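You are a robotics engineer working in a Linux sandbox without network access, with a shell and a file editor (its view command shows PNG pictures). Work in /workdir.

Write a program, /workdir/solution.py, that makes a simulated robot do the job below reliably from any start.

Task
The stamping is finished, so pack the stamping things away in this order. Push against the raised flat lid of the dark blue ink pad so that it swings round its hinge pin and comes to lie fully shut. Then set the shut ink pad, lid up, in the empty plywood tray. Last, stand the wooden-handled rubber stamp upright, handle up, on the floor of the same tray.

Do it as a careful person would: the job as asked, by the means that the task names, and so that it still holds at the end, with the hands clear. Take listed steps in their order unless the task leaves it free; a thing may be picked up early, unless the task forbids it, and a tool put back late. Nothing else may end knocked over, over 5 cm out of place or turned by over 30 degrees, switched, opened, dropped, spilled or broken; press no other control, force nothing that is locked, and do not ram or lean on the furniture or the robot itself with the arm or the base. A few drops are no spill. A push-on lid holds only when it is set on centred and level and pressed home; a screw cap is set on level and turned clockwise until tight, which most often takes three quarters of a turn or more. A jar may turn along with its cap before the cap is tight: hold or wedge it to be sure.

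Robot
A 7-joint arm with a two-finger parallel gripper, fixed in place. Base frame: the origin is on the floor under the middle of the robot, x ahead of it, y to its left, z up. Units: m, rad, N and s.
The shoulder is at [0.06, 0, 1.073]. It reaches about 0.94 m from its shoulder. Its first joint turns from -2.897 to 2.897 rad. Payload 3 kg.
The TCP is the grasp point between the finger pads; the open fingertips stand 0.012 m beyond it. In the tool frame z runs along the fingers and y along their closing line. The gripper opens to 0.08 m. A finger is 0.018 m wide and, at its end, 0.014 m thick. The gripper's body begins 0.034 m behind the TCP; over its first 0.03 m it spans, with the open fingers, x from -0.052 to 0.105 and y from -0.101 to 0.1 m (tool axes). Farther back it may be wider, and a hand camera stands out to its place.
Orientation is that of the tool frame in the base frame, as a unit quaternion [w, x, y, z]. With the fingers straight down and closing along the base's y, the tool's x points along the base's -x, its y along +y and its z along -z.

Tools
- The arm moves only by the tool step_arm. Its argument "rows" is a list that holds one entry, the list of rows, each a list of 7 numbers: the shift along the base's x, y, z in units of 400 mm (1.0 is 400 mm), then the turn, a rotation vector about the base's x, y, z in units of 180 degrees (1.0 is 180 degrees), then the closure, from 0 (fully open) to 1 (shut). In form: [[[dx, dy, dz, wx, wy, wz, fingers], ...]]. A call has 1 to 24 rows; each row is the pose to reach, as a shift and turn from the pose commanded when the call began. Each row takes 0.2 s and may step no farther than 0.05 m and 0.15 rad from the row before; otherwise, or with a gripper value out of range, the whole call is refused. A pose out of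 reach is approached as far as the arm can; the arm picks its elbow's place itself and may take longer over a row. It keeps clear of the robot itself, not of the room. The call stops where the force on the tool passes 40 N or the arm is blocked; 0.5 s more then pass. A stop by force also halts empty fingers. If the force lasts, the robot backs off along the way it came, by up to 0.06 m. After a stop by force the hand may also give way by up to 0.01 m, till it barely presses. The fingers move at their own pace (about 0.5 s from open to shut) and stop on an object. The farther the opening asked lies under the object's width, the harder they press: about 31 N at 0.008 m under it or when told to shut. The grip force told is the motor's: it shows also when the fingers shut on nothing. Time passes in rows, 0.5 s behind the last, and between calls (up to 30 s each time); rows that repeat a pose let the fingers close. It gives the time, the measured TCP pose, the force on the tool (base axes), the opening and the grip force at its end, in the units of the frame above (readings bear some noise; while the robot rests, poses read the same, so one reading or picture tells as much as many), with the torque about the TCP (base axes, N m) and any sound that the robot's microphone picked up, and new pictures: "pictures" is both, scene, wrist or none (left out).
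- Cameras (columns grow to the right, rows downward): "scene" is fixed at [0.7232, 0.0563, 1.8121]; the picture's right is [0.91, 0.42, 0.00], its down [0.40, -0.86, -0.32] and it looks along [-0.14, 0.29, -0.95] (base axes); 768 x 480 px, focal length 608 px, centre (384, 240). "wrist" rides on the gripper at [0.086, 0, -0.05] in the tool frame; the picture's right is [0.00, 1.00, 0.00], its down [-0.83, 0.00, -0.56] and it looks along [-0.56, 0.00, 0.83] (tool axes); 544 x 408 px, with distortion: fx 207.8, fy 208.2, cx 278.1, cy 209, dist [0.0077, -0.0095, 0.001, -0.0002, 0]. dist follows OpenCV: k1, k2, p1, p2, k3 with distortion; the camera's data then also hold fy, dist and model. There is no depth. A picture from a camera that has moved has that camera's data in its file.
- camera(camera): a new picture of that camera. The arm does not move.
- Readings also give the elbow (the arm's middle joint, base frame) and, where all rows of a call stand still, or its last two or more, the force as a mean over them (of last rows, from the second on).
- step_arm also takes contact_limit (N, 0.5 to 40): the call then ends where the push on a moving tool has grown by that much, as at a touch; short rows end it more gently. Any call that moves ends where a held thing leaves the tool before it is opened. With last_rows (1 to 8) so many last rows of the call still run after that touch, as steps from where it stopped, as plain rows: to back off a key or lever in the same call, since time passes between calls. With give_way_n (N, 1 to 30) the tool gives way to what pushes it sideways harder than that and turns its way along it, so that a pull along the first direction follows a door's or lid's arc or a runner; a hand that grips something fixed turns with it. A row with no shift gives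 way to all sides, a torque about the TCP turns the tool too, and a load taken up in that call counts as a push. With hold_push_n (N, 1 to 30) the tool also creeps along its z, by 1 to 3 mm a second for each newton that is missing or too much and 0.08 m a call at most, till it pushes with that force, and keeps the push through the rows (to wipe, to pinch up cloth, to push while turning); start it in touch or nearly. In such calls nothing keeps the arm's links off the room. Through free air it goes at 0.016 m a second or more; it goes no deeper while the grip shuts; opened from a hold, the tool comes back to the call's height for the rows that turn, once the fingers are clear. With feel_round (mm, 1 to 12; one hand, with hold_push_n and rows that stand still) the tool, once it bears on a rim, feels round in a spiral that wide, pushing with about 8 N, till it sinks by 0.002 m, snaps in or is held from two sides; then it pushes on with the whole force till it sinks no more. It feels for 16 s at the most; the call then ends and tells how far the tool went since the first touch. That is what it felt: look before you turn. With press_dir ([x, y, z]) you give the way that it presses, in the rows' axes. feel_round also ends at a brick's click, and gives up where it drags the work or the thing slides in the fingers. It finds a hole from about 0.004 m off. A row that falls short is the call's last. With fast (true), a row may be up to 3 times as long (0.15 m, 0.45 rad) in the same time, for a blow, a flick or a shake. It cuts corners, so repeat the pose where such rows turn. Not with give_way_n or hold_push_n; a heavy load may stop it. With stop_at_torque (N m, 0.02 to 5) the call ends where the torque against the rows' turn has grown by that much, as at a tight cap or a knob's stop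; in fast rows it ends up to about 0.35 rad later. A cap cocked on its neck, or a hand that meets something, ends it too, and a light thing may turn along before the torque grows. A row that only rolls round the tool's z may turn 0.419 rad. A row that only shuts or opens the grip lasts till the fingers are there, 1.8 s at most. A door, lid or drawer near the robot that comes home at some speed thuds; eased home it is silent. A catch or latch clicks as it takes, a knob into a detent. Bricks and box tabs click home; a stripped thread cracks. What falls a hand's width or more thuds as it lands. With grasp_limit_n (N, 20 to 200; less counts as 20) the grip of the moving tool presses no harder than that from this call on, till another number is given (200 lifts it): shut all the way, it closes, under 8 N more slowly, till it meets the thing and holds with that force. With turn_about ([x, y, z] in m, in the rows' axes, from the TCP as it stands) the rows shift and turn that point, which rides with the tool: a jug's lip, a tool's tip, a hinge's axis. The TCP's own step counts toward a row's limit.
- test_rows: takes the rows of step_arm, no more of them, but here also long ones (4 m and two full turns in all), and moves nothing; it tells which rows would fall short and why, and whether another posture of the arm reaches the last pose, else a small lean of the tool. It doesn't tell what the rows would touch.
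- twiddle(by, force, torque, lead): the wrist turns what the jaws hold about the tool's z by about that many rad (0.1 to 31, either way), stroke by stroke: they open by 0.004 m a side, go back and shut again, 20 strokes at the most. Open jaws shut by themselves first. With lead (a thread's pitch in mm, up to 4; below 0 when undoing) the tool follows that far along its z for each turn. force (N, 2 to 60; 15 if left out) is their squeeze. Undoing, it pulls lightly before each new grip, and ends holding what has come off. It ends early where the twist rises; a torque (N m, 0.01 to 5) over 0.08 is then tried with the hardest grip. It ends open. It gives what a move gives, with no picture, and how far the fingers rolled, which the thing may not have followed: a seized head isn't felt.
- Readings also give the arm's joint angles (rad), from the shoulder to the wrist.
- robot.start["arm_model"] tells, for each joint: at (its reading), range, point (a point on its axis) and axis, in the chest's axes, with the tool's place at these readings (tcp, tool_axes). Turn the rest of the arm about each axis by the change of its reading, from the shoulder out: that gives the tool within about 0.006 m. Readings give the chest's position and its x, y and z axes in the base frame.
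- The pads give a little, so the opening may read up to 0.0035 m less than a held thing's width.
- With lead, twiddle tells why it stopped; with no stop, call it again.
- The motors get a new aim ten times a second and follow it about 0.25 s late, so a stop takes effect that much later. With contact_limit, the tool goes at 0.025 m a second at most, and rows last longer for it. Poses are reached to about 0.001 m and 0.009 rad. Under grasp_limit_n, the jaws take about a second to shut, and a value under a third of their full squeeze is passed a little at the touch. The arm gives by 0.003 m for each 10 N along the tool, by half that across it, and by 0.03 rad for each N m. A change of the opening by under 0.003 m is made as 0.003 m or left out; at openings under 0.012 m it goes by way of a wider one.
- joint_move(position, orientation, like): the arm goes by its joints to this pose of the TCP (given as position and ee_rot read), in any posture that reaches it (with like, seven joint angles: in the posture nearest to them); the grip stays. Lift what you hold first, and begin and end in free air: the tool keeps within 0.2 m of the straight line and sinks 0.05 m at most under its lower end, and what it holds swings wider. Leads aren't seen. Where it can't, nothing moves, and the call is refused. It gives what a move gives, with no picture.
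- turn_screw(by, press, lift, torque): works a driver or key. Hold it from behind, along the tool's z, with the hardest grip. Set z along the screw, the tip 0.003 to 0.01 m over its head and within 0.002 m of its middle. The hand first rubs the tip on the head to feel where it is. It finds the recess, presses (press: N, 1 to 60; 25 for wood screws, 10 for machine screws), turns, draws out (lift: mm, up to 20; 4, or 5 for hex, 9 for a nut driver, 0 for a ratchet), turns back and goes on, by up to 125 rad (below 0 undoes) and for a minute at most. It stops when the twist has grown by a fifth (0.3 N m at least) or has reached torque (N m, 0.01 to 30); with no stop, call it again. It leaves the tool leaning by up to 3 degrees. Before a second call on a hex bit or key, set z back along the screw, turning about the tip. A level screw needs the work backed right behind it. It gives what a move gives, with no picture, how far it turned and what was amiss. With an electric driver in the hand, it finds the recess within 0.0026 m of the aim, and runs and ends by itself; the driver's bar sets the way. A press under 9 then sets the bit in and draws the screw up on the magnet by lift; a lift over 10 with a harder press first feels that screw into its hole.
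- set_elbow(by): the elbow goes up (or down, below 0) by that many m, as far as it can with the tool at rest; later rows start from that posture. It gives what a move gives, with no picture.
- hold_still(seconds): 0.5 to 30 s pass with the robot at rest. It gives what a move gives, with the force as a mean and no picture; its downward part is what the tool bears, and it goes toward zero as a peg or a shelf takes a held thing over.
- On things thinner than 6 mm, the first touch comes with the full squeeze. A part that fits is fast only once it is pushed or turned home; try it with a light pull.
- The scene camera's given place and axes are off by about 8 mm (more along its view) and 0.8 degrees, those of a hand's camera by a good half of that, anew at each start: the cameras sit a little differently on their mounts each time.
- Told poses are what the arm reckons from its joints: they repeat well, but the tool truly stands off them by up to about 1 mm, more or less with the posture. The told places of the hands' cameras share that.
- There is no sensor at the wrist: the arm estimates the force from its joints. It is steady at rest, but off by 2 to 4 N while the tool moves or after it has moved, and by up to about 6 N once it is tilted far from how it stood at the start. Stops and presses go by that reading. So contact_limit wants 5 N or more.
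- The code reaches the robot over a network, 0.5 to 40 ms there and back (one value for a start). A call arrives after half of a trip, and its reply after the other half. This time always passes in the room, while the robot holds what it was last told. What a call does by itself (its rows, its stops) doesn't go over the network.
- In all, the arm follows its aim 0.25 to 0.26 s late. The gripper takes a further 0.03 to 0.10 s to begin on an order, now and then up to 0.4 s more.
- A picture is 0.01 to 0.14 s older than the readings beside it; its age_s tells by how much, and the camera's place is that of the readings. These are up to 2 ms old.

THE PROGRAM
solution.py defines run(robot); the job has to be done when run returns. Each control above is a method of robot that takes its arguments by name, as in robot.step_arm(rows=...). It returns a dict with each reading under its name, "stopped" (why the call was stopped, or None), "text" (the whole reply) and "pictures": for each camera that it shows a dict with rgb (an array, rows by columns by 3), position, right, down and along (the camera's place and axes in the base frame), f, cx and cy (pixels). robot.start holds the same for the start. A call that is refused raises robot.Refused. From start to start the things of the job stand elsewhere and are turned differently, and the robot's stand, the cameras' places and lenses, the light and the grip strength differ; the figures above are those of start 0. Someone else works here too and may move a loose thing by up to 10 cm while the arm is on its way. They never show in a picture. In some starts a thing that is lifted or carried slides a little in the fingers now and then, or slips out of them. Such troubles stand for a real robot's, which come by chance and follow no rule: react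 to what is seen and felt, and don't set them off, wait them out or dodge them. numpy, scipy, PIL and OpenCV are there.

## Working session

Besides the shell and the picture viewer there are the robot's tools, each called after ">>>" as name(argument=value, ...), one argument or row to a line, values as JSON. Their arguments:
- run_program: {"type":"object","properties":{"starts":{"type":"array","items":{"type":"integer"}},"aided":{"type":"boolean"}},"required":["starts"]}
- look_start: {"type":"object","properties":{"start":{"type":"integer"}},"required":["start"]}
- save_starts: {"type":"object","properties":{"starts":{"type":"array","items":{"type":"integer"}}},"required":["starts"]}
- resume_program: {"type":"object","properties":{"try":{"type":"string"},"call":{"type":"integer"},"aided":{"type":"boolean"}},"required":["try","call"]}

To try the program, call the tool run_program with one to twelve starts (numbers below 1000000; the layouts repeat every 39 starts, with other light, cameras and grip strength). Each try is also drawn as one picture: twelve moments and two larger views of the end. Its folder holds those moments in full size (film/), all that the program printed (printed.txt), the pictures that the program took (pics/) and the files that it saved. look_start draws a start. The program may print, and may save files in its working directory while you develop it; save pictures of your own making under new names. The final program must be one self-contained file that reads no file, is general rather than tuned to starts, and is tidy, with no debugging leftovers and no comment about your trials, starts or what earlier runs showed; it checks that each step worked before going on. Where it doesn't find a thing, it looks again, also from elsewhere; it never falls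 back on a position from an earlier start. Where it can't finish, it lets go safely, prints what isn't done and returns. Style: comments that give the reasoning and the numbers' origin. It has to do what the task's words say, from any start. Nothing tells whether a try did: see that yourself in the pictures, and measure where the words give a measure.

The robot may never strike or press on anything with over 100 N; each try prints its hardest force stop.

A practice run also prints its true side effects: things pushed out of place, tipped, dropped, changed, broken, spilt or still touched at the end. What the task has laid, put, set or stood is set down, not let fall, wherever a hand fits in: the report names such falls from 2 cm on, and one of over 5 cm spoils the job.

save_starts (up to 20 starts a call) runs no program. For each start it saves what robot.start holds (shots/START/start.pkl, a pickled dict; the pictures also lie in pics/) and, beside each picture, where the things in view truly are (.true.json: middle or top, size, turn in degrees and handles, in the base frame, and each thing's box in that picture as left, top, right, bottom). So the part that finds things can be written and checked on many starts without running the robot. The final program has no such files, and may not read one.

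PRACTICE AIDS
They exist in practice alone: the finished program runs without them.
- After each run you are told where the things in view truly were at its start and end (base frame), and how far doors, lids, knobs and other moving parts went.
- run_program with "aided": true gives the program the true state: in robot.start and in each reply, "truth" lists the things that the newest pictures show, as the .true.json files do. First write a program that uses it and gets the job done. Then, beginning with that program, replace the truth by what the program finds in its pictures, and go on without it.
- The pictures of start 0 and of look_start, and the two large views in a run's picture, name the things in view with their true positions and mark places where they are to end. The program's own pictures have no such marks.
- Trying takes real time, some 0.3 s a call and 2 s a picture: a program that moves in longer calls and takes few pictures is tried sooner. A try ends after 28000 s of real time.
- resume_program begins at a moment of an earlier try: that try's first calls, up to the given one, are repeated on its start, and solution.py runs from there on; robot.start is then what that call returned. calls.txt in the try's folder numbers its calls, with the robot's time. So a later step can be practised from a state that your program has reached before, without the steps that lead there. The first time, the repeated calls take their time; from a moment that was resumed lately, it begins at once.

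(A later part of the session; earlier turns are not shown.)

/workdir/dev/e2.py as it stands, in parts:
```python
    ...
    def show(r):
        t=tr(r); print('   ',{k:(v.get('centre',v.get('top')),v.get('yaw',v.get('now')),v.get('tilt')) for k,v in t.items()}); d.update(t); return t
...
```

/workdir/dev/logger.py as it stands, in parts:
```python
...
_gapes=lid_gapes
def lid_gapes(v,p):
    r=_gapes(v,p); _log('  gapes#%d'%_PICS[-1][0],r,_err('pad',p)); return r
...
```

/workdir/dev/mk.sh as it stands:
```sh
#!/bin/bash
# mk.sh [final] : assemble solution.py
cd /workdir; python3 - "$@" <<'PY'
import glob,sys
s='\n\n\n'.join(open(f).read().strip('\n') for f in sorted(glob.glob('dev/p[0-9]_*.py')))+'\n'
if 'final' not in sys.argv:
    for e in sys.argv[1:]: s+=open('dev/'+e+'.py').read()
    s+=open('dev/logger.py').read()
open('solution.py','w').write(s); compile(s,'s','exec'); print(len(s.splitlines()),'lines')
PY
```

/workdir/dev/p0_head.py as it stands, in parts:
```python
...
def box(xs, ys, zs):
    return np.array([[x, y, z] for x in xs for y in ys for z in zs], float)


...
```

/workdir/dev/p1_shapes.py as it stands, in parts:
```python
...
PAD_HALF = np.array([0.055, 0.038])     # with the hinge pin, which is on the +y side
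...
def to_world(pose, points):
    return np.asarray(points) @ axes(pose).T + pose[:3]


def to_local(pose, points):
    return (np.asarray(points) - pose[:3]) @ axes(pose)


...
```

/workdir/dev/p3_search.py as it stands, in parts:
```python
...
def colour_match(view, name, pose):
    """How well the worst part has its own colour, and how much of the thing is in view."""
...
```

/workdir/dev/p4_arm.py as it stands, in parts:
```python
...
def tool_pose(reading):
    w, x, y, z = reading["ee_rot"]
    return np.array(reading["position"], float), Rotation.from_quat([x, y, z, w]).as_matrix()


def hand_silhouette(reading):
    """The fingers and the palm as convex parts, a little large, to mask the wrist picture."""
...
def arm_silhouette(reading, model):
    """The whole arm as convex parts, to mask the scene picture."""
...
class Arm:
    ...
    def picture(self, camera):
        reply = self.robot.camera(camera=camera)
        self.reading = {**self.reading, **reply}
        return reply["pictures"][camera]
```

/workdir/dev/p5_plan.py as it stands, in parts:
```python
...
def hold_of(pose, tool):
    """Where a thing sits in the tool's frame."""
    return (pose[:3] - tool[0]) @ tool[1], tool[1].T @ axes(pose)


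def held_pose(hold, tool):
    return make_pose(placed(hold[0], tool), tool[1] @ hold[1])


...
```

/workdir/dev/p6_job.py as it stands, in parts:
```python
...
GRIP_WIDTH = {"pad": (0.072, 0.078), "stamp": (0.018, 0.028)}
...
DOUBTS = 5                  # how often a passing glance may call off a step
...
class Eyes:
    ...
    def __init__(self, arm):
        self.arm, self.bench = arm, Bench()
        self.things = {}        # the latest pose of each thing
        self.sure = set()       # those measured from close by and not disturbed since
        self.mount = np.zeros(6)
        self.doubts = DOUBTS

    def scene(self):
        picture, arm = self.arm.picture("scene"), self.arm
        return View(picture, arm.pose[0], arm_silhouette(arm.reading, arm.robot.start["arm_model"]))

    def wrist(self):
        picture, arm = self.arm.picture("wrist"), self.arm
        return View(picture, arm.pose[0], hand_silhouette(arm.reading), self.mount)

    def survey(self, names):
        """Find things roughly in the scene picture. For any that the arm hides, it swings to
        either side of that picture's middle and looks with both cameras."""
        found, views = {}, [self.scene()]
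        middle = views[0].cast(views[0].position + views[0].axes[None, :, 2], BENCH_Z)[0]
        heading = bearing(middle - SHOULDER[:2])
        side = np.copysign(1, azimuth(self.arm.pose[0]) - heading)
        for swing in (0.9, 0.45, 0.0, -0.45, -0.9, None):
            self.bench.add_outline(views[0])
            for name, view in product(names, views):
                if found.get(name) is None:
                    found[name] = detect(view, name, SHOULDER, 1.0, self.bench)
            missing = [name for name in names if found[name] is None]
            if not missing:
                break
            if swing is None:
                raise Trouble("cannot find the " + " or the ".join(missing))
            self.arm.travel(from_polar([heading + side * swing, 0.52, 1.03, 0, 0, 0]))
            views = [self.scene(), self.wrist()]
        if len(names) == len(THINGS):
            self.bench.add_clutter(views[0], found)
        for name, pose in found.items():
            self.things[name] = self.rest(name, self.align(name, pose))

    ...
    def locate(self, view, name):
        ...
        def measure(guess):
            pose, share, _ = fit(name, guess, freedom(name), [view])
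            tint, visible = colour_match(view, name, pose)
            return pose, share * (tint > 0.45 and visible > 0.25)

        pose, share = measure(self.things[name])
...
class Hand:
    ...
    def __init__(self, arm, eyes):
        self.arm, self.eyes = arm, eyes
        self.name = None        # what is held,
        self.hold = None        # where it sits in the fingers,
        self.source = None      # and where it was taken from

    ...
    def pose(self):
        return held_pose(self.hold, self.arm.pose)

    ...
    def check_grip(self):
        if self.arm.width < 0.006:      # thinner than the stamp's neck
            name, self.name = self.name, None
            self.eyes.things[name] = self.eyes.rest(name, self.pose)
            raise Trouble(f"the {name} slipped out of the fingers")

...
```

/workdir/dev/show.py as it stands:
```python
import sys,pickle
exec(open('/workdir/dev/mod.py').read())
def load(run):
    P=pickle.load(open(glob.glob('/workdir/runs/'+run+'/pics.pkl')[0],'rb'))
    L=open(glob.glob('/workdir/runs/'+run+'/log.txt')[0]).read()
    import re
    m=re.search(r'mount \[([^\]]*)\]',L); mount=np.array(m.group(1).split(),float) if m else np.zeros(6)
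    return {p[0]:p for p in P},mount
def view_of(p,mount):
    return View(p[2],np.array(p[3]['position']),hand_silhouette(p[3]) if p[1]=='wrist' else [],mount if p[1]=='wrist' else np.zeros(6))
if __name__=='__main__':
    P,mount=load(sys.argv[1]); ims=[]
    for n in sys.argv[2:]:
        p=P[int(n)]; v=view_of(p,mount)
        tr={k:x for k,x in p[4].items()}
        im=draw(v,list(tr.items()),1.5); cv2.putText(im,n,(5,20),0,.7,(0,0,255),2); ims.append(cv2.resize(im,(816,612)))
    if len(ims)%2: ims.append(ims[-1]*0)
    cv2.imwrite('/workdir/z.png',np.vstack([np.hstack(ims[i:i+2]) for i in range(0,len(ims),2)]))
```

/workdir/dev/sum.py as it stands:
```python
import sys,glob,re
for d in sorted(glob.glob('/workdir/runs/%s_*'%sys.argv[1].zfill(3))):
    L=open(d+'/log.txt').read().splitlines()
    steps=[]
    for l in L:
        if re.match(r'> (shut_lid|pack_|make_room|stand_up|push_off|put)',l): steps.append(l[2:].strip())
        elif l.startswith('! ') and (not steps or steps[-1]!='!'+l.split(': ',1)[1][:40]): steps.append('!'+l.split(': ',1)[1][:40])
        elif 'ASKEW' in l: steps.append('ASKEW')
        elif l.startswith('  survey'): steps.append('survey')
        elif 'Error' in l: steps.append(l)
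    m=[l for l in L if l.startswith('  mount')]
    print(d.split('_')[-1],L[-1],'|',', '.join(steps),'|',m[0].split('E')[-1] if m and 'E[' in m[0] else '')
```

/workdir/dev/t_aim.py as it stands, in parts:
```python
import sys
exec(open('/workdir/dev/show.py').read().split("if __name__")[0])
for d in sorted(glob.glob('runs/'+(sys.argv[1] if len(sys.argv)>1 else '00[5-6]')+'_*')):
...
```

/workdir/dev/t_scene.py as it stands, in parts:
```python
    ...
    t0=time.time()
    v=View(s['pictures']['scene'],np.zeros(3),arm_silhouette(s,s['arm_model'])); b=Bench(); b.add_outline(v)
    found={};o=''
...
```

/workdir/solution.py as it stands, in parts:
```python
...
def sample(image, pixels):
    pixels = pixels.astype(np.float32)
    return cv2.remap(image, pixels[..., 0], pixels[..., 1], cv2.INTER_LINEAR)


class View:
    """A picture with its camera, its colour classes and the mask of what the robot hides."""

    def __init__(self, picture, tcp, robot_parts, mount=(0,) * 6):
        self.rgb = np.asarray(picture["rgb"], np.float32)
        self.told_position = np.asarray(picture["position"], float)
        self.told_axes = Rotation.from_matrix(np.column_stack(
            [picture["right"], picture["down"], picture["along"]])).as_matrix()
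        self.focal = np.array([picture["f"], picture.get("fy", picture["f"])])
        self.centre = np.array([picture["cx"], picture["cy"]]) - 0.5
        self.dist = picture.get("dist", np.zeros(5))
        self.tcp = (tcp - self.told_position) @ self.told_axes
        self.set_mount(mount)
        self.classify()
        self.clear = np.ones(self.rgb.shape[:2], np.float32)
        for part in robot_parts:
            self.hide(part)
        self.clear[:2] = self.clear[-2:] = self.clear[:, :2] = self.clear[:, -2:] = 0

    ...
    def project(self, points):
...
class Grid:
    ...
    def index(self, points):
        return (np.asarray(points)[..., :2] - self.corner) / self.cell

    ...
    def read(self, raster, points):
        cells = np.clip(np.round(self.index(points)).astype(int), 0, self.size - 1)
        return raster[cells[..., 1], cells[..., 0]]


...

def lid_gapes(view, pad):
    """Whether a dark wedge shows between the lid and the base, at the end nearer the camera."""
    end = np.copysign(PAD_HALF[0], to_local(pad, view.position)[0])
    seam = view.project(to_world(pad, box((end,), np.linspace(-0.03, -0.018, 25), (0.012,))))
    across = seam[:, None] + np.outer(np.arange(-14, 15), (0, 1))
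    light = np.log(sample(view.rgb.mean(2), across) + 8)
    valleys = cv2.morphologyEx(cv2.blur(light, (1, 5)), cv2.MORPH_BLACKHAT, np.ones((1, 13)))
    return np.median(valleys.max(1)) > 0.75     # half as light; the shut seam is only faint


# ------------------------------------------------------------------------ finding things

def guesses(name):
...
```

View /workdir/z.png

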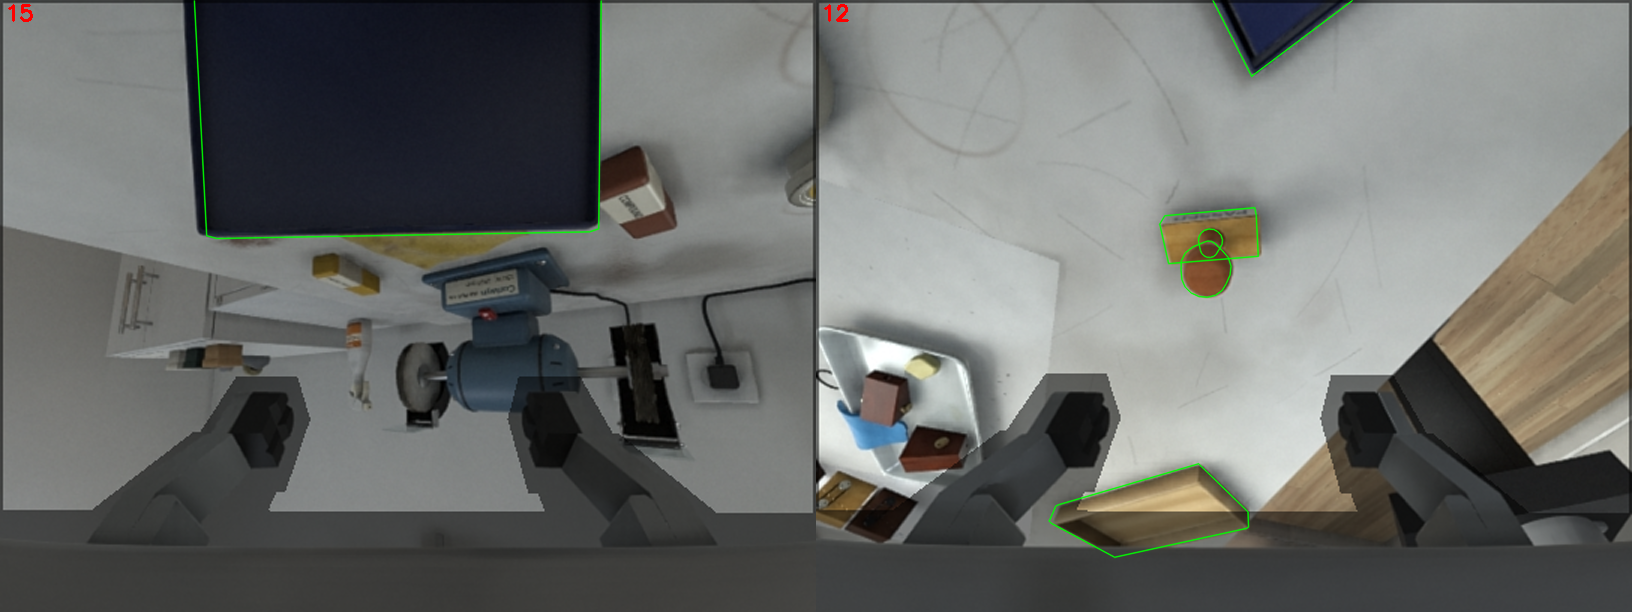

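```bash
cd /workdir; python3 - <<'EOF'
p='dev/p2_vision.py'; s=open(p).read()
a=s.index('def lid_gapes')
s=s[:a]+'''def lid_gapes(view, pad):
    """Whether the held pad's base has sagged from its lid, at the end nearer the camera."""
    end = np.copysign(PAD_HALF[0], to_local(pad, view.position)[0])
    seam = view.project(to_world(pad, box((end,), np.linspace(-0.029, 0.021, 100), (0.012,))))
    across = seam[:, None] + np.outer(np.arange(-50, 15), (0, 1))
    # A narrow gap shows as a wedge by the free edge, less than half as light as the pad.
    light = cv2.blur(np.log(sample(view.rgb.mean(2), across[:24, -29:]) + 8), (1, 5))
    wedge = np.median(cv2.morphologyEx(light, cv2.MORPH_BLACKHAT, np.ones((1, 13))).max(1))
    # With a wide gap, the base's lower edge runs askew, by about 1 px for each degree.
    foot = (sample(view.colour["blue"], across) > 0.5).argmax(1)
    return wedge > 0.75 or abs(np.median(foot[10:30]) - np.median(foot[-20:])) > 6
'''
s=s.replace('''    def __init__(self, picture, tcp, robot_parts, mount=(0,) * 6):''','''    def __init__(self, picture, robot_parts, tcp=(0,) * 3, mount=(0,) * 6):''')
s=s.replace('''        self.tcp = (tcp - self.told_position) @ self.told_axes
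''','''        self.tcp = np.asarray(tcp)
''')
open(p,'w').write(s)
p='dev/p4_arm.py'; s=open(p).read()
s=s.replace('''        reply = self.robot.camera(camera=camera)
        self.reading = {**self.reading, **reply}
        return reply["pictures"][camera]''','''        return self.robot.camera(camera=camera)["pictures"][camera]''')
open(p,'w').write(s)
p='dev/p6_job.py'; s=open(p).read()
a=s.index('        self.mount = np.zeros(6)\n'); b=s.index('    def survey(')
s=s[:a]+'''        self.doubts = DOUBTS
        self.mount = np.zeros(6)
        view = View(arm.reading["pictures"]["wrist"], [])
        self.tcp = (arm.pose[0] - view.position) @ view.axes

    def scene(self):
        parts = arm_silhouette(self.arm.reading, self.arm.robot.start["arm_model"])
        return View(self.arm.picture("scene"), parts)

    def wrist(self):
        parts = hand_silhouette(self.arm.reading)
        return View(self.arm.picture("wrist"), parts, self.tcp, self.mount)

'''+s[b:]
s=s.replace('''            tint, visible = colour_match(view, name, pose)
            return pose, share * (tint > 0.45 and visible > 0.25)
''','''            return pose, share * (colour_match(view, name, pose)[0] > 0.45)
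''')
s=s.replace('''        if self.arm.width < 0.006:      # thinner than the stamp's neck
''','''        reason = self.arm.reading["stopped"] or ""
        if "left the tool" in reason or self.arm.width < GRIP_WIDTH[self.name][0] / 2:
''')
open(p,'w').write(s)
p='dev/show.py'; s=open(p).read()
s=s.replace("View(p[2],np.array(p[3]['position']),hand_silhouette(p[3]) if p[1]=='wrist' else [],mount if p[1]=='wrist' else np.zeros(6))","View(p[2],hand_silhouette(p[3]),np.array([0,.043,.09]),mount) if p[1]=='wrist' else View(p[2],[])")
open(p,'w').write(s)
EOF
sed -i "s/,np.zeros(3),arm_sil/,arm_sil/" dev/t_scene.py; sed -i "/camera keys/d" dev/logger.py
cat > dev/t_gap.py <<'EOF'
import sys
exec(open('/workdir/dev/show.py').read().split("if __name__")[0])
import inspect
src=open('dev/p2_vision.py').read(); exec(src[src.index('def lid_gapes'):].replace('return wedge > 0.75 or abs(','return round(float(wedge),2),float(').replace(' > 6',''))
R_=[]
for d in sorted(glob.glob('runs/'+(sys.argv[1] if len(sys.argv)>1 else '00[5-9]')+'_*')):
    P,m=load(d[5:]); ks=sorted(P); last=None
    for k in ks:
        p=P[k]
        if p[1]!='wrist' or 'pad' not in p[4]: continue
        tr=p[4]['pad']; tool=tool_pose(p[3])
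        if not .072<p[3]['width']<.078 or tool[0][2]<.8: continue
        t=tr.copy(); t[4]=0; rel=hold_of(t,tool); hold=(np.array([rel[0][0],0,.0135]),rel[1])
        R_.append((round(float(np.degrees(tr[6])),1),*lid_gapes(view_of(p,m),held_pose(hold,tool))))
print(sorted(R_))
EOF
python3 dev/t_gap.py; dev/mk.sh
```

```text
[(0.0, 0.18, -3.0), (0.0, 0.18, -1.0), (0.0, 0.18, -1.0), (0.0, 0.21, -1.0), (0.0, 0.22, 1.0), (0.0, 0.25, -1.0), (0.0, 0.27, 0.0), (-0.0, 0.32, 0.0), (0.0, 0.32, 1.0), (0.0, 0.38, 1.0), (0.0, 0.39, 1.0), (-0.0, 0.43, 0.0), (0.2, 0.34, -1.0), (0.2, 0.36, 0.0), (0.2, 0.44, 0.0), (0.2, 0.45, -0.5), (0.3, 0.28, 0.0), (0.5, 0.24, 0.0), (0.5, 0.29, -1.0), (1.6, 0.22, 0.0), (3.0, 0.93, -3.5), (3.5, 1.19, -3.0), (3.6, 1.51, -2.5), (5.8, 1.35, -4.0), (6.1, 1.33, -4.0), (26.6, 0.12, -10.0)]
1687 lines
```

```bash
cd /workdir; sed -i 's/runs askew, by about 1 px for each degree./runs askew, by 4 px at 6 degrees./; s/np.median(foot\[-20:\])) > 6/np.median(foot[-20:])) > 5/' dev/p2_vision.py; dev/mk.sh
```

```text
1687 lines
```

>>> run_program(
  starts=[45,85,47,48,49,50,51,52,131,54],
  aided=true,
)

```text
start 45: the program ran to its end; ended at 239 s after 154 calls; force stops 0; side effects: none; picture: runs/008_start45/film.png
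truly, at the start (base frame, m): lid of the ink pad middle [0.523, 0.549, 0.806], turned to 105.0 degrees (shut 0.0, open 180.0); ink pad middle [0.562, 0.52, 0.767], turned 53.0 degrees; plywood tray top [0.023, 0.586, 0.765], turned 8.0 degrees; rubber stamp middle [0.252, 0.545, 0.795], turned -59.0 degrees; plywood tray middle [0.023, 0.586, 0.771], turned 8.0 degrees; bloodwood pipe stem middle [-0.137, 0.829, 0.794], turned 63.0 degrees; padauk pipe bowl middle [0.067, 0.813, 0.776], turned -85.0 degrees; rubber ring middle [-0.12, 0.83, 0.785]
truly, at the end (base frame, m): lid of the ink pad middle [0.057, 0.592, 0.781], turned to -0.0 degrees (shut 0.0, open 180.0); ink pad middle [0.057, 0.592, 0.772], turned 8.0 degrees; plywood tray top [0.023, 0.586, 0.765], turned 9.0 degrees; rubber stamp middle [-0.036, 0.575, 0.8], turned -80.0 degrees; plywood tray middle [0.023, 0.586, 0.771], turned 9.0 degrees; padauk pipe bowl middle [0.067, 0.813, 0.776], turned -85.0 degrees; oblong dish middle [0.095, 0.828, 0.769], turned 2.0 degrees; pat of beeswax middle [0.177, 0.819, 0.769], turned -35.0 degrees; padauk pipe stem middle [0.129, 0.852, 0.776], turned 176.0 degrees; paper towel middle [0.065, 0.865, 0.76], its own corners [[-0.185, 0.725, 0.761], [0.315, 0.725, 0.762], [0.315, 1.005, 0.763], [-0.185, 1.005, 0.76]], 100% lying open; rubber ring middle [-0.12, 0.83, 0.785]; blue polishing cloth middle [0.07, 0.88, 0.773], its own corners [[0.051, 0.849, 0.767], [0.098, 0.86, 0.77], [0.089, 0.906, 0.765], [0.041, 0.899, 0.768]], 94% lying open; bloodwood pipe stem middle [-0.137, 0.829, 0.794], turned 63.0 degrees; bloodwood pipe bowl middle [-0.137, 0.829, 0.778], turned 63.0 degrees; rubber ring middle [-0.097, 0.89, 0.785]; walnut pipe stem middle [-0.113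, 0.891, 0.795], turned 55.0 degrees
truly, parts that move: lid of the ink pad turns from 0 (shut) to 180 (open) degrees: 105 at the start, -0 to 105 on the way, -0 at the end; switch of the buffer turns from -12 (shut) to 12 (open) degrees: -12 at the start, -12 to -12 on the way, -12 at the end; left eye shield of the buffer turns from 0 (shut) to 95 (open) degrees: -0 at the start, -0 to -0 on the way, -0 at the end
Trouble: the pad slipped out of the fingers.
Trouble: the pad slipped out of the fingers.
Trouble: the lid has come ajar in the fingers.
Packed away.

start 85: the program ran to its end; ended at 125 s after 78 calls; force stops 0; side effects: none; picture: runs/008_start85/film.png
truly, at the start (base frame, m): lid of the ink pad middle [0.833, 0.057, 0.806], turned to 105.0 degrees (shut 0.0, open 180.0); ink pad middle [0.786, 0.068, 0.767], turned -104.0 degrees; plywood tray top [0.411, 0.559, 0.765], turned -143.0 degrees; rubber stamp middle [0.542, 0.313, 0.795], turned 150.0 degrees; plywood tray middle [0.411, 0.559, 0.771], turned -143.0 degrees
truly, at the end (base frame, m): lid of the ink pad middle [0.382, 0.538, 0.781], turned to -0.0 degrees (shut 0.0, open 180.0); ink pad middle [0.382, 0.538, 0.772], turned 37.0 degrees; plywood tray top [0.411, 0.56, 0.765], turned -143.0 degrees; rubber stamp middle [0.46, 0.592, 0.8], turned 127.0 degrees; plywood tray middle [0.411, 0.56, 0.771], turned -143.0 degrees; padauk pipe bowl middle [0.621, 0.669, 0.776], turned -130.0 degrees; bloodwood pipe stem middle [0.489, 0.825, 0.794], turned 18.0 degrees; rubber ring middle [0.502, 0.814, 0.785]; oblong dish middle [0.653, 0.66, 0.769], turned -43.0 degrees; bloodwood pipe bowl middle [0.489, 0.825, 0.778], turned 18.0 degrees; pat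 of beeswax middle [0.704, 0.595, 0.769], turned -80.0 degrees; padauk pipe stem middle [0.693, 0.653, 0.776], turned 131.0 degrees; paper towel middle [0.657, 0.707, 0.76], its own corners [[0.382, 0.785, 0.761], [0.735, 0.432, 0.762], [0.933, 0.63, 0.763], [0.579, 0.983, 0.76]], 100% lying open; blue polishing cloth middle [0.671, 0.714, 0.773], its own corners [[0.636, 0.706, 0.767], [0.678, 0.68, 0.77], [0.703, 0.719, 0.765], [0.664, 0.749, 0.768]], 94% lying open; rubber ring middle [0.56, 0.839, 0.785]; walnut pipe stem middle [0.55, 0.852, 0.795], turned 10.0 degrees
truly, parts that move: lid of the ink pad turns from 0 (shut) to 180 (open) degrees: 105 at the start, -0 to 105 on the way, -0 at the end; switch of the buffer turns from -12 (shut) to 12 (open) degrees: -12 at the start, -12 to -12 on the way, -12 at the end
Packed away.

start 47: the program ran to its end; ended at 208 s after 131 calls; force stops 0; side effects: none; picture: runs/008_start47/film.png
truly, at the start (base frame, m): lid of the ink pad middle [0.887, 0.246, 0.806], turned to 105.0 degrees (shut 0.0, open 180.0); ink pad middle [0.909, 0.203, 0.767], turned 27.0 degrees; plywood tray top [0.441, 0.525, 0.765], turned -5.0 degrees; rubber stamp middle [0.624, 0.288, 0.795], turned 156.0 degrees; plywood tray middle [0.441, 0.525, 0.771], turned -5.0 degrees; padauk pipe bowl middle [0.657, 0.633, 0.776], turned -130.0 degrees
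truly, at the end (base frame, m): lid of the ink pad middle [0.476, 0.522, 0.781], turned to -0.0 degrees (shut 0.0, open 180.0); ink pad middle [0.476, 0.522, 0.772], turned -5.0 degrees; plywood tray top [0.441, 0.525, 0.765], turned -5.0 degrees; rubber stamp middle [0.378, 0.528, 0.8], turned -95.0 degrees; plywood tray middle [0.441, 0.525, 0.771], turned -5.0 degrees; padauk pipe bowl middle [0.657, 0.633, 0.776], turned -130.0 degrees; oblong dish middle [0.688, 0.625, 0.769], turned -43.0 degrees; rubber ring middle [0.537, 0.778, 0.785]; bloodwood pipe stem middle [0.525, 0.789, 0.794], turned 18.0 degrees; bloodwood pipe bowl middle [0.525, 0.789, 0.778], turned 18.0 degrees; pat of beeswax middle [0.74, 0.56, 0.769], turned -80.0 degrees; paper towel middle [0.693, 0.672, 0.76], its own corners [[0.417, 0.75, 0.761], [0.771, 0.396, 0.762], [0.969, 0.594, 0.763], [0.615, 0.948, 0.76]], 100% lying open; rubber ring middle [0.596, 0.804, 0.785]; walnut pipe stem middle [0.586, 0.816, 0.795], turned 10.0 degrees; walnut pipe bowl middle [0.586, 0.816, 0.779], turned 10.0 degrees; maple pipe bowl middle [0.63, 0.835, 0.778], turned 17.0 degrees
truly, parts that move: lid of the ink pad turns from 0 (shut) to 180 (open) degrees: 105 at the start, -0 to 105 on the way, -0 at the end; switch of the buffer turns from -12 (shut) to 12 (open) degrees: -12 at the start, -12 to -12 on the way, -12 at the end; left eye shield of the buffer turns from 0 (shut) to 95 (open) degrees: -0 at the start, -0 to -0 on the way, -0 at the end; wheels of the buffer turns from 0 (shut) to 360 (open) degrees: 0 at the start, 0 to 0 on the way, 0 at the end; right eye shield of the buffer turns from 0 (shut) to 95 (open) degrees: -0 at the start, -0 to -0 on the way, -0 at the end
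Trouble: the lid has come ajar in the fingers.
Packed away.

start 48: the program ran to its end; ended at 550 s after 344 calls; force stops 0; side effects: none; picture: runs/008_start48/film.png
truly, at the start (base frame, m): lid of the ink pad middle [0.875, 0.176, 0.806], turned to 105.0 degrees (shut 0.0, open 180.0); ink pad middle [0.831, 0.195, 0.767], turned -114.0 degrees; plywood tray top [0.381, 0.527, 0.765], turned 74.0 degrees; rubber stamp middle [0.667, 0.164, 0.795], turned 162.0 degrees
truly, at the end (base frame, m): lid of the ink pad middle [0.372, 0.492, 0.781], turned to -0.0 degrees (shut 0.0, open 180.0); ink pad middle [0.372, 0.492, 0.772], turned -106.0 degrees; plywood tray top [0.381, 0.527, 0.765], turned 74.0 degrees; rubber stamp middle [0.401, 0.584, 0.8], turned 164.0 degrees; plywood tray middle [0.381, 0.527, 0.771], turned 74.0 degrees; padauk pipe bowl middle [0.621, 0.669, 0.776], turned -130.0 degrees; oblong dish middle [0.653, 0.66, 0.769], turned -43.0 degrees; rubber ring middle [0.502, 0.814, 0.785]; bloodwood pipe stem middle [0.489, 0.825, 0.794], turned 18.0 degrees; pat of beeswax middle [0.704, 0.595, 0.769], turned -80.0 degrees; bloodwood pipe bowl middle [0.489, 0.825, 0.778], turned 18.0 degrees; padauk pipe stem middle [0.693, 0.653, 0.776], turned 131.0 degrees; paper towel middle [0.657, 0.707, 0.76], its own corners [[0.382, 0.785, 0.761], [0.735, 0.432, 0.762], [0.933, 0.63, 0.763], [0.579, 0.983, 0.76]], 100% lying open; blue polishing cloth middle [0.671, 0.714, 0.773], its own corners [[0.636, 0.706, 0.767], [0.678, 0.68, 0.77], [0.703, 0.719, 0.765], [0.664, 0.749, 0.768]], 94% lying open
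truly, parts that move: lid of the ink pad turns from 0 (shut) to 180 (open) degrees: 105 at the start, -0 to 105 on the way, -0 at the end; switch of the buffer turns from -12 (shut) to 12 (open) degrees: -12 at the start, -12 to -12 on the way, -12 at the end; left eye shield of the buffer turns from 0 (shut) to 95 (open) degrees: -0 at the start, -0 to -0 on the way, -0 at the end; wheels of the buffer turns from 0 (shut) to 360 (open) degrees: 0 at the start, 0 to 0 on the way, 0 at the end
Trouble: the pad slipped out of the fingers.
Trouble: the tray is no longer where it was.
Trouble: the lid has come ajar in the fingers.
Trouble: the tray is no longer where it was.
Trouble: the pad slipped out of the fingers.
Trouble: the tray is no longer where it was.
Trouble: the tray is no longer where it was.
Trouble: the tray is no longer where it was.
Trouble: the lid has come ajar in the fingers.
Packed away.

start 49: the program ran to its end; ended at 190 s after 115 calls; force stops 0; side effects: none; picture: runs/008_start49/film.png
truly, at the start (base frame, m): lid of the ink pad middle [0.828, 0.313, 0.806], turned to 105.0 degrees (shut 0.0, open 180.0); ink pad middle [0.834, 0.265, 0.767], turned 7.0 degrees; plywood tray top [0.383, 0.532, 0.765], turned 49.0 degrees; rubber stamp middle [0.716, 0.153, 0.795], turned 49.0 degrees
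truly, at the end (base frame, m): lid of the ink pad middle [0.406, 0.559, 0.781], turned to -0.0 degrees (shut 0.0, open 180.0); ink pad middle [0.406, 0.559, 0.772], turned 50.0 degrees; plywood tray top [0.383, 0.532, 0.765], turned 49.0 degrees; rubber stamp middle [0.34, 0.481, 0.8], turned 138.0 degrees; plywood tray middle [0.383, 0.532, 0.771], turned 49.0 degrees; padauk pipe bowl middle [0.622, 0.669, 0.776], turned -130.0 degrees; bloodwood pipe stem middle [0.489, 0.825, 0.794], turned 18.0 degrees; rubber ring middle [0.502, 0.814, 0.785]; oblong dish middle [0.653, 0.66, 0.769], turned -43.0 degrees; bloodwood pipe bowl middle [0.489, 0.825, 0.778], turned 18.0 degrees; padauk pipe stem middle [0.693, 0.653, 0.776], turned 131.0 degrees; paper towel middle [0.658, 0.707, 0.76], its own corners [[0.382, 0.785, 0.761], [0.735, 0.431, 0.762], [0.933, 0.629, 0.763], [0.58, 0.983, 0.76]], 100% lying open; pat of beeswax middle [0.704, 0.595, 0.769], turned -80.0 degrees; blue polishing cloth middle [0.672, 0.714, 0.773], its own corners [[0.636, 0.706, 0.767], [0.678, 0.68, 0.77], [0.703, 0.719, 0.765], [0.665, 0.748, 0.768]], 94% lying open; rubber ring middle [0.56, 0.839, 0.785]; walnut pipe stem middle [0.55, 0.852, 0.795], turned 10.0 degrees
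truly, parts that move: lid of the ink pad turns from 0 (shut) to 180 (open) degrees: 105 at the start, -0 to 105 on the way, -0 at the end; switch of the buffer turns from -12 (shut) to 12 (open) degrees: -12 at the start, -12 to -12 on the way, -12 at the end; wheels of the buffer turns from 0 (shut) to 360 (open) degrees: 0 at the start, 0 to 0 on the way, 0 at the end; left eye shield of the buffer turns from 0 (shut) to 95 (open) degrees: -0 at the start, -0 to -0 on the way, -0 at the end; right eye shield of the buffer turns from 0 (shut) to 95 (open) degrees: -0 at the start, -0 to -0 on the way, -0 at the end
Trouble: the tray is no longer where it was.
Packed away.

start 50: the program ran to its end; ended at 117 s after 72 calls; force stops 0; side effects: none; picture: runs/008_start50/film.png
truly, at the start (base frame, m): lid of the ink pad middle [0.785, 0.172, 0.806], turned to 105.0 degrees (shut 0.0, open 180.0); ink pad middle [0.79, 0.123, 0.767], turned 7.0 degrees; plywood tray top [0.334, 0.494, 0.765], turned 81.0 degrees; rubber stamp middle [0.6, 0.105, 0.795], turned -6.0 degrees
truly, at the end (base frame, m): lid of the ink pad middle [0.329, 0.461, 0.781], turned to -0.0 degrees (shut 0.0, open 180.0); ink pad middle [0.329, 0.461, 0.772], turned 81.0 degrees; plywood tray top [0.334, 0.494, 0.765], turned 81.0 degrees; rubber stamp middle [0.348, 0.553, 0.8], turned -9.0 degrees; plywood tray middle [0.334, 0.494, 0.771], turned 81.0 degrees; bloodwood pipe stem middle [0.454, 0.719, 0.794], turned 18.0 degrees; padauk pipe bowl middle [0.586, 0.563, 0.776], turned -130.0 degrees; rubber ring middle [0.466, 0.707, 0.785]; bloodwood pipe bowl middle [0.454, 0.719, 0.778], turned 18.0 degrees; oblong dish middle [0.617, 0.554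, 0.769], turned -43.0 degrees; walnut pipe stem middle [0.515, 0.746, 0.795], turned 10.0 degrees; rubber ring middle [0.525, 0.733, 0.785]; paper towel middle [0.622, 0.601, 0.76], its own corners [[0.347, 0.679, 0.761], [0.7, 0.325, 0.762], [0.898, 0.523, 0.763], [0.545, 0.877, 0.76]], 100% lying open; padauk pipe stem middle [0.658, 0.547, 0.776], turned 131.0 degrees; walnut pipe bowl middle [0.515, 0.746, 0.779], turned 10.0 degrees; blue polishing cloth middle [0.636, 0.607, 0.773], its own corners [[0.601, 0.6, 0.767], [0.643, 0.574, 0.77], [0.668, 0.613, 0.765], [0.629, 0.642, 0.768]], 94% lying open
truly, parts that move: lid of the ink pad turns from 0 (shut) to 180 (open) degrees: 105 at the start, -0 to 105 on the way, -0 at the end; switch of the buffer turns from -12 (shut) to 12 (open) degrees: -12 at the start, -12 to -12 on the way, -12 at the end; left eye shield of the buffer turns from 0 (shut) to 95 (open) degrees: -0 at the start, -0 to -0 on the way, -0 at the end; wheels of the buffer turns from 0 (shut) to 360 (open) degrees: 0 at the start, 0 to 0 on the way, 0 at the end
Packed away.

start 51: the program ran to its end; ended at 254 s after 165 calls; force stops 0; side effects: none; picture: runs/008_start51/film.png
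truly, at the start (base frame, m): lid of the ink pad middle [0.754, 0.163, 0.806], turned to 105.0 degrees (shut 0.0, open 180.0); ink pad middle [0.721, 0.127, 0.767], turned -42.0 degrees; plywood tray top [0.323, 0.46, 0.765], turned 132.0 degrees; rubber stamp middle [0.573, 0.176, 0.795], turned -38.0 degrees; plywood tray middle [0.323, 0.46, 0.771], turned 132.0 degrees; bloodwood pipe stem middle [0.418, 0.754, 0.794], turned 18.0 degrees; rubber ring middle [0.431, 0.743, 0.785]; padauk pipe bowl middle [0.551, 0.598, 0.776], turned -130.0 degrees; bloodwood pipe bowl middle [0.418, 0.754, 0.778], turned 18.0 degrees; oblong dish middle [0.582, 0.589, 0.769], turned -43.0 degrees; walnut pipe stem middle [0.479, 0.781, 0.795], turned 10.0 degrees; rubber ring middle [0.489, 0.769, 0.785]
truly, at the end (base frame, m): lid of the ink pad middle [0.347, 0.435, 0.781], turned to -0.0 degrees (shut 0.0, open 180.0); ink pad middle [0.347, 0.435, 0.772], turned -47.0 degrees; plywood tray top [0.323, 0.461, 0.765], turned 132.0 degrees; rubber stamp middle [0.278, 0.503, 0.8], turned 42.0 degrees; plywood tray middle [0.323, 0.461, 0.771], turned 132.0 degrees; padauk pipe bowl middle [0.551, 0.598, 0.776], turned -130.0 degrees; oblong dish middle [0.582, 0.589, 0.769], turned -43.0 degrees; pat of beeswax middle [0.633, 0.525, 0.769], turned -80.0 degrees; padauk pipe stem middle [0.622, 0.582, 0.776], turned 131.0 degrees; bloodwood pipe stem middle [0.418, 0.754, 0.794], turned 18.0 degrees; paper towel middle [0.587, 0.637, 0.76], its own corners [[0.311, 0.714, 0.761], [0.664, 0.361, 0.762], [0.862, 0.559, 0.763], [0.509, 0.912, 0.76]], 100% lying open; bloodwood pipe bowl middle [0.418, 0.754, 0.778], turned 18.0 degrees; blue polishing cloth middle [0.601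, 0.643, 0.773], its own corners [[0.565, 0.636, 0.767], [0.607, 0.61, 0.77], [0.632, 0.649, 0.765], [0.594, 0.678, 0.768]], 94% lying open; walnut pipe stem middle [0.479, 0.781, 0.795], turned 10.0 degrees; walnut pipe bowl middle [0.479, 0.781, 0.779], turned 10.0 degrees
truly, parts that move: lid of the ink pad turns from 0 (shut) to 180 (open) degrees: 105 at the start, -0 to 105 on the way, -0 at the end; switch of the buffer turns from -12 (shut) to 12 (open) degrees: -12 at the start, -12 to -12 on the way, -12 at the end; wheels of the buffer turns from 0 (shut) to 360 (open) degrees: 0 at the start, 0 to 0 on the way, 0 at the end
Trouble: the lid has come ajar in the fingers.
Trouble: the pad slipped out of the fingers.
Trouble: the pad slipped out of the fingers.
Packed away.

start 52: the program ran to its end; ended at 365 s after 222 calls; force stops 0; side effects: none; picture: runs/008_start52/film.png
truly, at the start (base frame, m): lid of the ink pad middle [0.872, 0.226, 0.806], turned to 105.0 degrees (shut 0.0, open 180.0); ink pad middle [0.829, 0.203, 0.767], turned -61.0 degrees; plywood tray top [0.338, 0.513, 0.765], turned 90.0 degrees; rubber stamp middle [0.585, 0.158, 0.795], turned 25.0 degrees; plywood tray middle [0.338, 0.513, 0.771], turned 90.0 degrees
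truly, at the end (base frame, m): lid of the ink pad middle [0.339, 0.478, 0.781], turned to -0.0 degrees (shut 0.0, open 180.0); ink pad middle [0.339, 0.478, 0.772], turned -91.0 degrees; plywood tray top [0.338, 0.514, 0.765], turned 90.0 degrees; rubber stamp middle [0.344, 0.573, 0.8], turned 2.0 degrees; plywood tray middle [0.338, 0.514, 0.771], turned 90.0 degrees; bloodwood pipe stem middle [0.489, 0.754, 0.794], turned 18.0 degrees; padauk pipe bowl middle [0.621, 0.598, 0.776], turned -130.0 degrees; rubber ring middle [0.502, 0.743, 0.785]; bloodwood pipe bowl middle [0.489, 0.754, 0.778], turned 18.0 degrees; oblong dish middle [0.653, 0.589, 0.769], turned -43.0 degrees; walnut pipe stem middle [0.55, 0.781, 0.795], turned 10.0 degrees; rubber ring middle [0.56, 0.769, 0.785]; paper towel middle [0.657, 0.637, 0.76], its own corners [[0.382, 0.714, 0.761], [0.735, 0.361, 0.762], [0.933, 0.559, 0.763], [0.58, 0.912, 0.76]], 100% lying open; padauk pipe stem middle [0.693, 0.582, 0.776], turned 131.0 degrees; walnut pipe bowl middle [0.55, 0.781, 0.779], turned 10.0 degrees; pat of beeswax middle [0.704, 0.525, 0.769], turned -80.0 degrees
truly, parts that move: lid of the ink pad turns from 0 (shut) to 180 (open) degrees: 105 at the start, -0 to 105 on the way, -0 at the end; left eye shield of the buffer turns from 0 (shut) to 95 (open) degrees: -0 at the start, -0 to -0 on the way, -0 at the end; switch of the buffer turns from -12 (shut) to 12 (open) degrees: -12 at the start, -12 to -12 on the way, -12 at the end; wheels of the buffer turns from 0 (shut) to 360 (open) degrees: 0 at the start, 0 to 0 on the way, 0 at the end; right eye shield of the buffer turns from 0 (shut) to 95 (open) degrees: -0 at the start, -0 to -0 on the way, -0 at the end
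Trouble: the pad slipped out of the fingers.
Trouble: the tray is no longer where it was.
Trouble: the pad slipped out of the fingers.
Trouble: the pad slipped out of the fingers.
Trouble: the lid has come ajar in the fingers.
Packed away.

start 131: the program ran to its end; ended at 131 s after 91 calls; force stops 0; side effects: none; picture: runs/008_start131/film.png
truly, at the start (base frame, m): lid of the ink pad middle [0.768, 0.135, 0.806], turned to 105.0 degrees (shut 0.0, open 180.0); ink pad middle [0.721, 0.148, 0.767], turned -106.0 degrees; plywood tray top [0.409, 0.469, 0.765], turned -72.0 degrees; rubber stamp middle [0.64, 0.288, 0.795], turned -149.0 degrees; plywood tray middle [0.409, 0.469, 0.771], turned -72.0 degrees
truly, at the end (base frame, m): lid of the ink pad middle [0.422, 0.435, 0.781], turned to -0.0 degrees (shut 0.0, open 180.0); ink pad middle [0.422, 0.435, 0.772], turned -73.0 degrees; plywood tray top [0.409, 0.469, 0.765], turned -72.0 degrees; rubber stamp middle [0.393, 0.529, 0.8], turned -162.0 degrees; plywood tray middle [0.409, 0.469, 0.771], turned -72.0 degrees; padauk pipe bowl middle [0.621, 0.598, 0.776], turned -130.0 degrees; oblong dish middle [0.653, 0.589, 0.769], turned -43.0 degrees; rubber ring middle [0.502, 0.743, 0.785]; bloodwood pipe stem middle [0.489, 0.754, 0.794], turned 18.0 degrees; paper towel middle [0.657, 0.637, 0.76], its own corners [[0.382, 0.714, 0.761], [0.735, 0.361, 0.762], [0.933, 0.559, 0.763], [0.58, 0.912, 0.76]], 100% lying open; blue polishing cloth middle [0.671, 0.643, 0.773], its own corners [[0.636, 0.636, 0.767], [0.678, 0.61, 0.77], [0.703, 0.649, 0.765], [0.664, 0.678, 0.768]], 94% lying open; bloodwood pipe bowl middle [0.489, 0.754, 0.778], turned 18.0 degrees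; rubber ring middle [0.56, 0.769, 0.785]; walnut pipe stem middle [0.55, 0.781, 0.795], turned 10.0 degrees; walnut pipe bowl middle [0.55, 0.781, 0.779], turned 10.0 degrees
truly, parts that move: lid of the ink pad turns from 0 (shut) to 180 (open) degrees: 105 at the start, -0 to 105.1 on the way, -0 at the end; left eye shield of the buffer turns from 0 (shut) to 95 (open) degrees: -0 at the start, -0 to -0 on the way, -0 at the end; switch of the buffer turns from -12 (shut) to 12 (open) degrees: -12 at the start, -12 to -12 on the way, -12 at the end
Packed away.

start 54: the program ran to its end; ended at 48 s after 29 calls; force stops 0; side effects: none; picture: runs/008_start54/film.png
truly, at the start (base frame, m): lid of the ink pad middle [0.631, 0.629, 0.806], turned to 105.0 degrees (shut 0.0, open 180.0); ink pad middle [0.667, 0.596, 0.767], turned 47.0 degrees; plywood tray top [0.066, 0.656, 0.765], turned 87.0 degrees; rubber stamp middle [0.18, 0.556, 0.795], turned -5.0 degrees
truly, at the end (base frame, m): lid of the ink pad middle [0.631, 0.629, 0.806], turned to 105.0 degrees (shut 0.0, open 180.0); ink pad middle [0.667, 0.596, 0.767], turned 47.0 degrees; plywood tray top [0.066, 0.656, 0.765], turned 87.0 degrees; rubber stamp middle [0.18, 0.556, 0.795], turned -5.0 degrees
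truly, parts that move: lid of the ink pad turns from 0 (shut) to 180 (open) degrees: 105 at the start, 105 to 105 on the way, 105 at the end
Giving up: the wrist camera's pictures of the pad do not agree.
Not done: shut the ink pad; set the ink pad in the tray; stand the stamp in the tray.
```

```bash
cd /workdir && ls dev runs | head -100 && wc -l dev/p*.py && python3 dev/sum.py 8 | cut -c1-260 | head -150
```

```text
dev:
col.py
e1.py
e2.py
lib0.py
logger.py
mk.sh
mod.py
p0_head.py
p1_shapes.py
p2_vision.py
p3_search.py
p4_arm.py
p5_plan.py
p6_job.py
sh.py
show.py
shp.py
sum.py
t0.py
t_aim.py
t_fing.py
t_gap.py
t_lat.py
t_mount.py
t_plan.py
t_scene.py
t_slid.py
t_st.py
t_tray.py
t_tray2.py
t_tray3.py

runs:
003_start14
004_start46
004_start53
004_start55
004_start59
004_start73
004_start77
004_start92
004_start98
005_start14
005_start8
006_start0
006_start25
006_start28
006_start35
007_start39
007_start40
007_start41
007_start42
007_start43
007_start44
007_start64
007_start74
008_start131
008_start45
008_start47
008_start48
008_start49
008_start50
008_start51
008_start52
008_start54
008_start85
   65 dev/p0_head.py
   70 dev/p1_shapes.py
  263 dev/p2_vision.py
  159 dev/p3_search.py
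  183 dev/p4_arm.py
  379 dev/p5_plan.py
  490 dev/p6_job.py
 1609 total
start131 END calls 91 real 237 | survey, shut_lid, pack_pad, make_room, put, pack_pad, shut_lid, pack_stamp | [2.8 -1.4 0.0 y-0.3 L105.0]
start45 END calls 154 real 465 | survey, shut_lid, pack_pad, !the pad slipped out of the fingers, shut_lid, pack_pad, !the pad slipped out of the fingers, shut_lid, pack_pad, !the lid has come ajar in the fingers, put, shut_lid, pack_pad, shut_lid, pack_stamp 
start47 END calls 131 real 391 | survey, survey, survey, shut_lid, pack_pad, pack_pad, !the lid has come ajar in the fingers, put, shut_lid, pack_pad, shut_lid, pack_stamp | [-1.5 -0.8 0.0 y-0.2 L105.0]
start48 END calls 344 real 966 | survey, shut_lid, pack_pad, !the pad slipped out of the fingers, shut_lid, pack_pad, !the tray is no longer where it was, put, shut_lid, pack_pad, !the lid has come ajar in the fingers, put, shut_lid, pack_pad, !the tray is no 
start49 END calls 115 real 332 | survey, shut_lid, pack_pad, pack_pad, !the tray is no longer where it was, put, shut_lid, pack_pad, shut_lid, pack_stamp | [0.8 -0.4 0.0 y0.2 L105.0]
start50 END calls 72 real 194 | survey, shut_lid, pack_pad, shut_lid, pack_stamp | [0.0 2.5 0.0 y-1.2 L105.0]
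start51 END calls 165 real 430 | survey, shut_lid, pack_pad, !the lid has come ajar in the fingers, put, shut_lid, pack_pad, !the pad slipped out of the fingers, shut_lid, shut_lid, pack_pad, !the pad slipped out of the fingers, shut_lid, pack_pad, shut_lid, p
start52 END calls 222 real 618 | survey, shut_lid, pack_pad, !the pad slipped out of the fingers, shut_lid, pack_pad, !the tray is no longer where it was, put, shut_lid, pack_pad, !the pad slipped out of the fingers, shut_lid, pack_pad, !the pad slipped out of
start54 END calls 29 real 79 | survey, survey, survey, survey, !the wrist camera's pictures of the pad d | 
start85 END calls 78 real 198 | survey, shut_lid, pack_pad, shut_lid, ASKEW, pack_stamp | [-0.2 -0.7 0.0 y0.7 L105.0]
```

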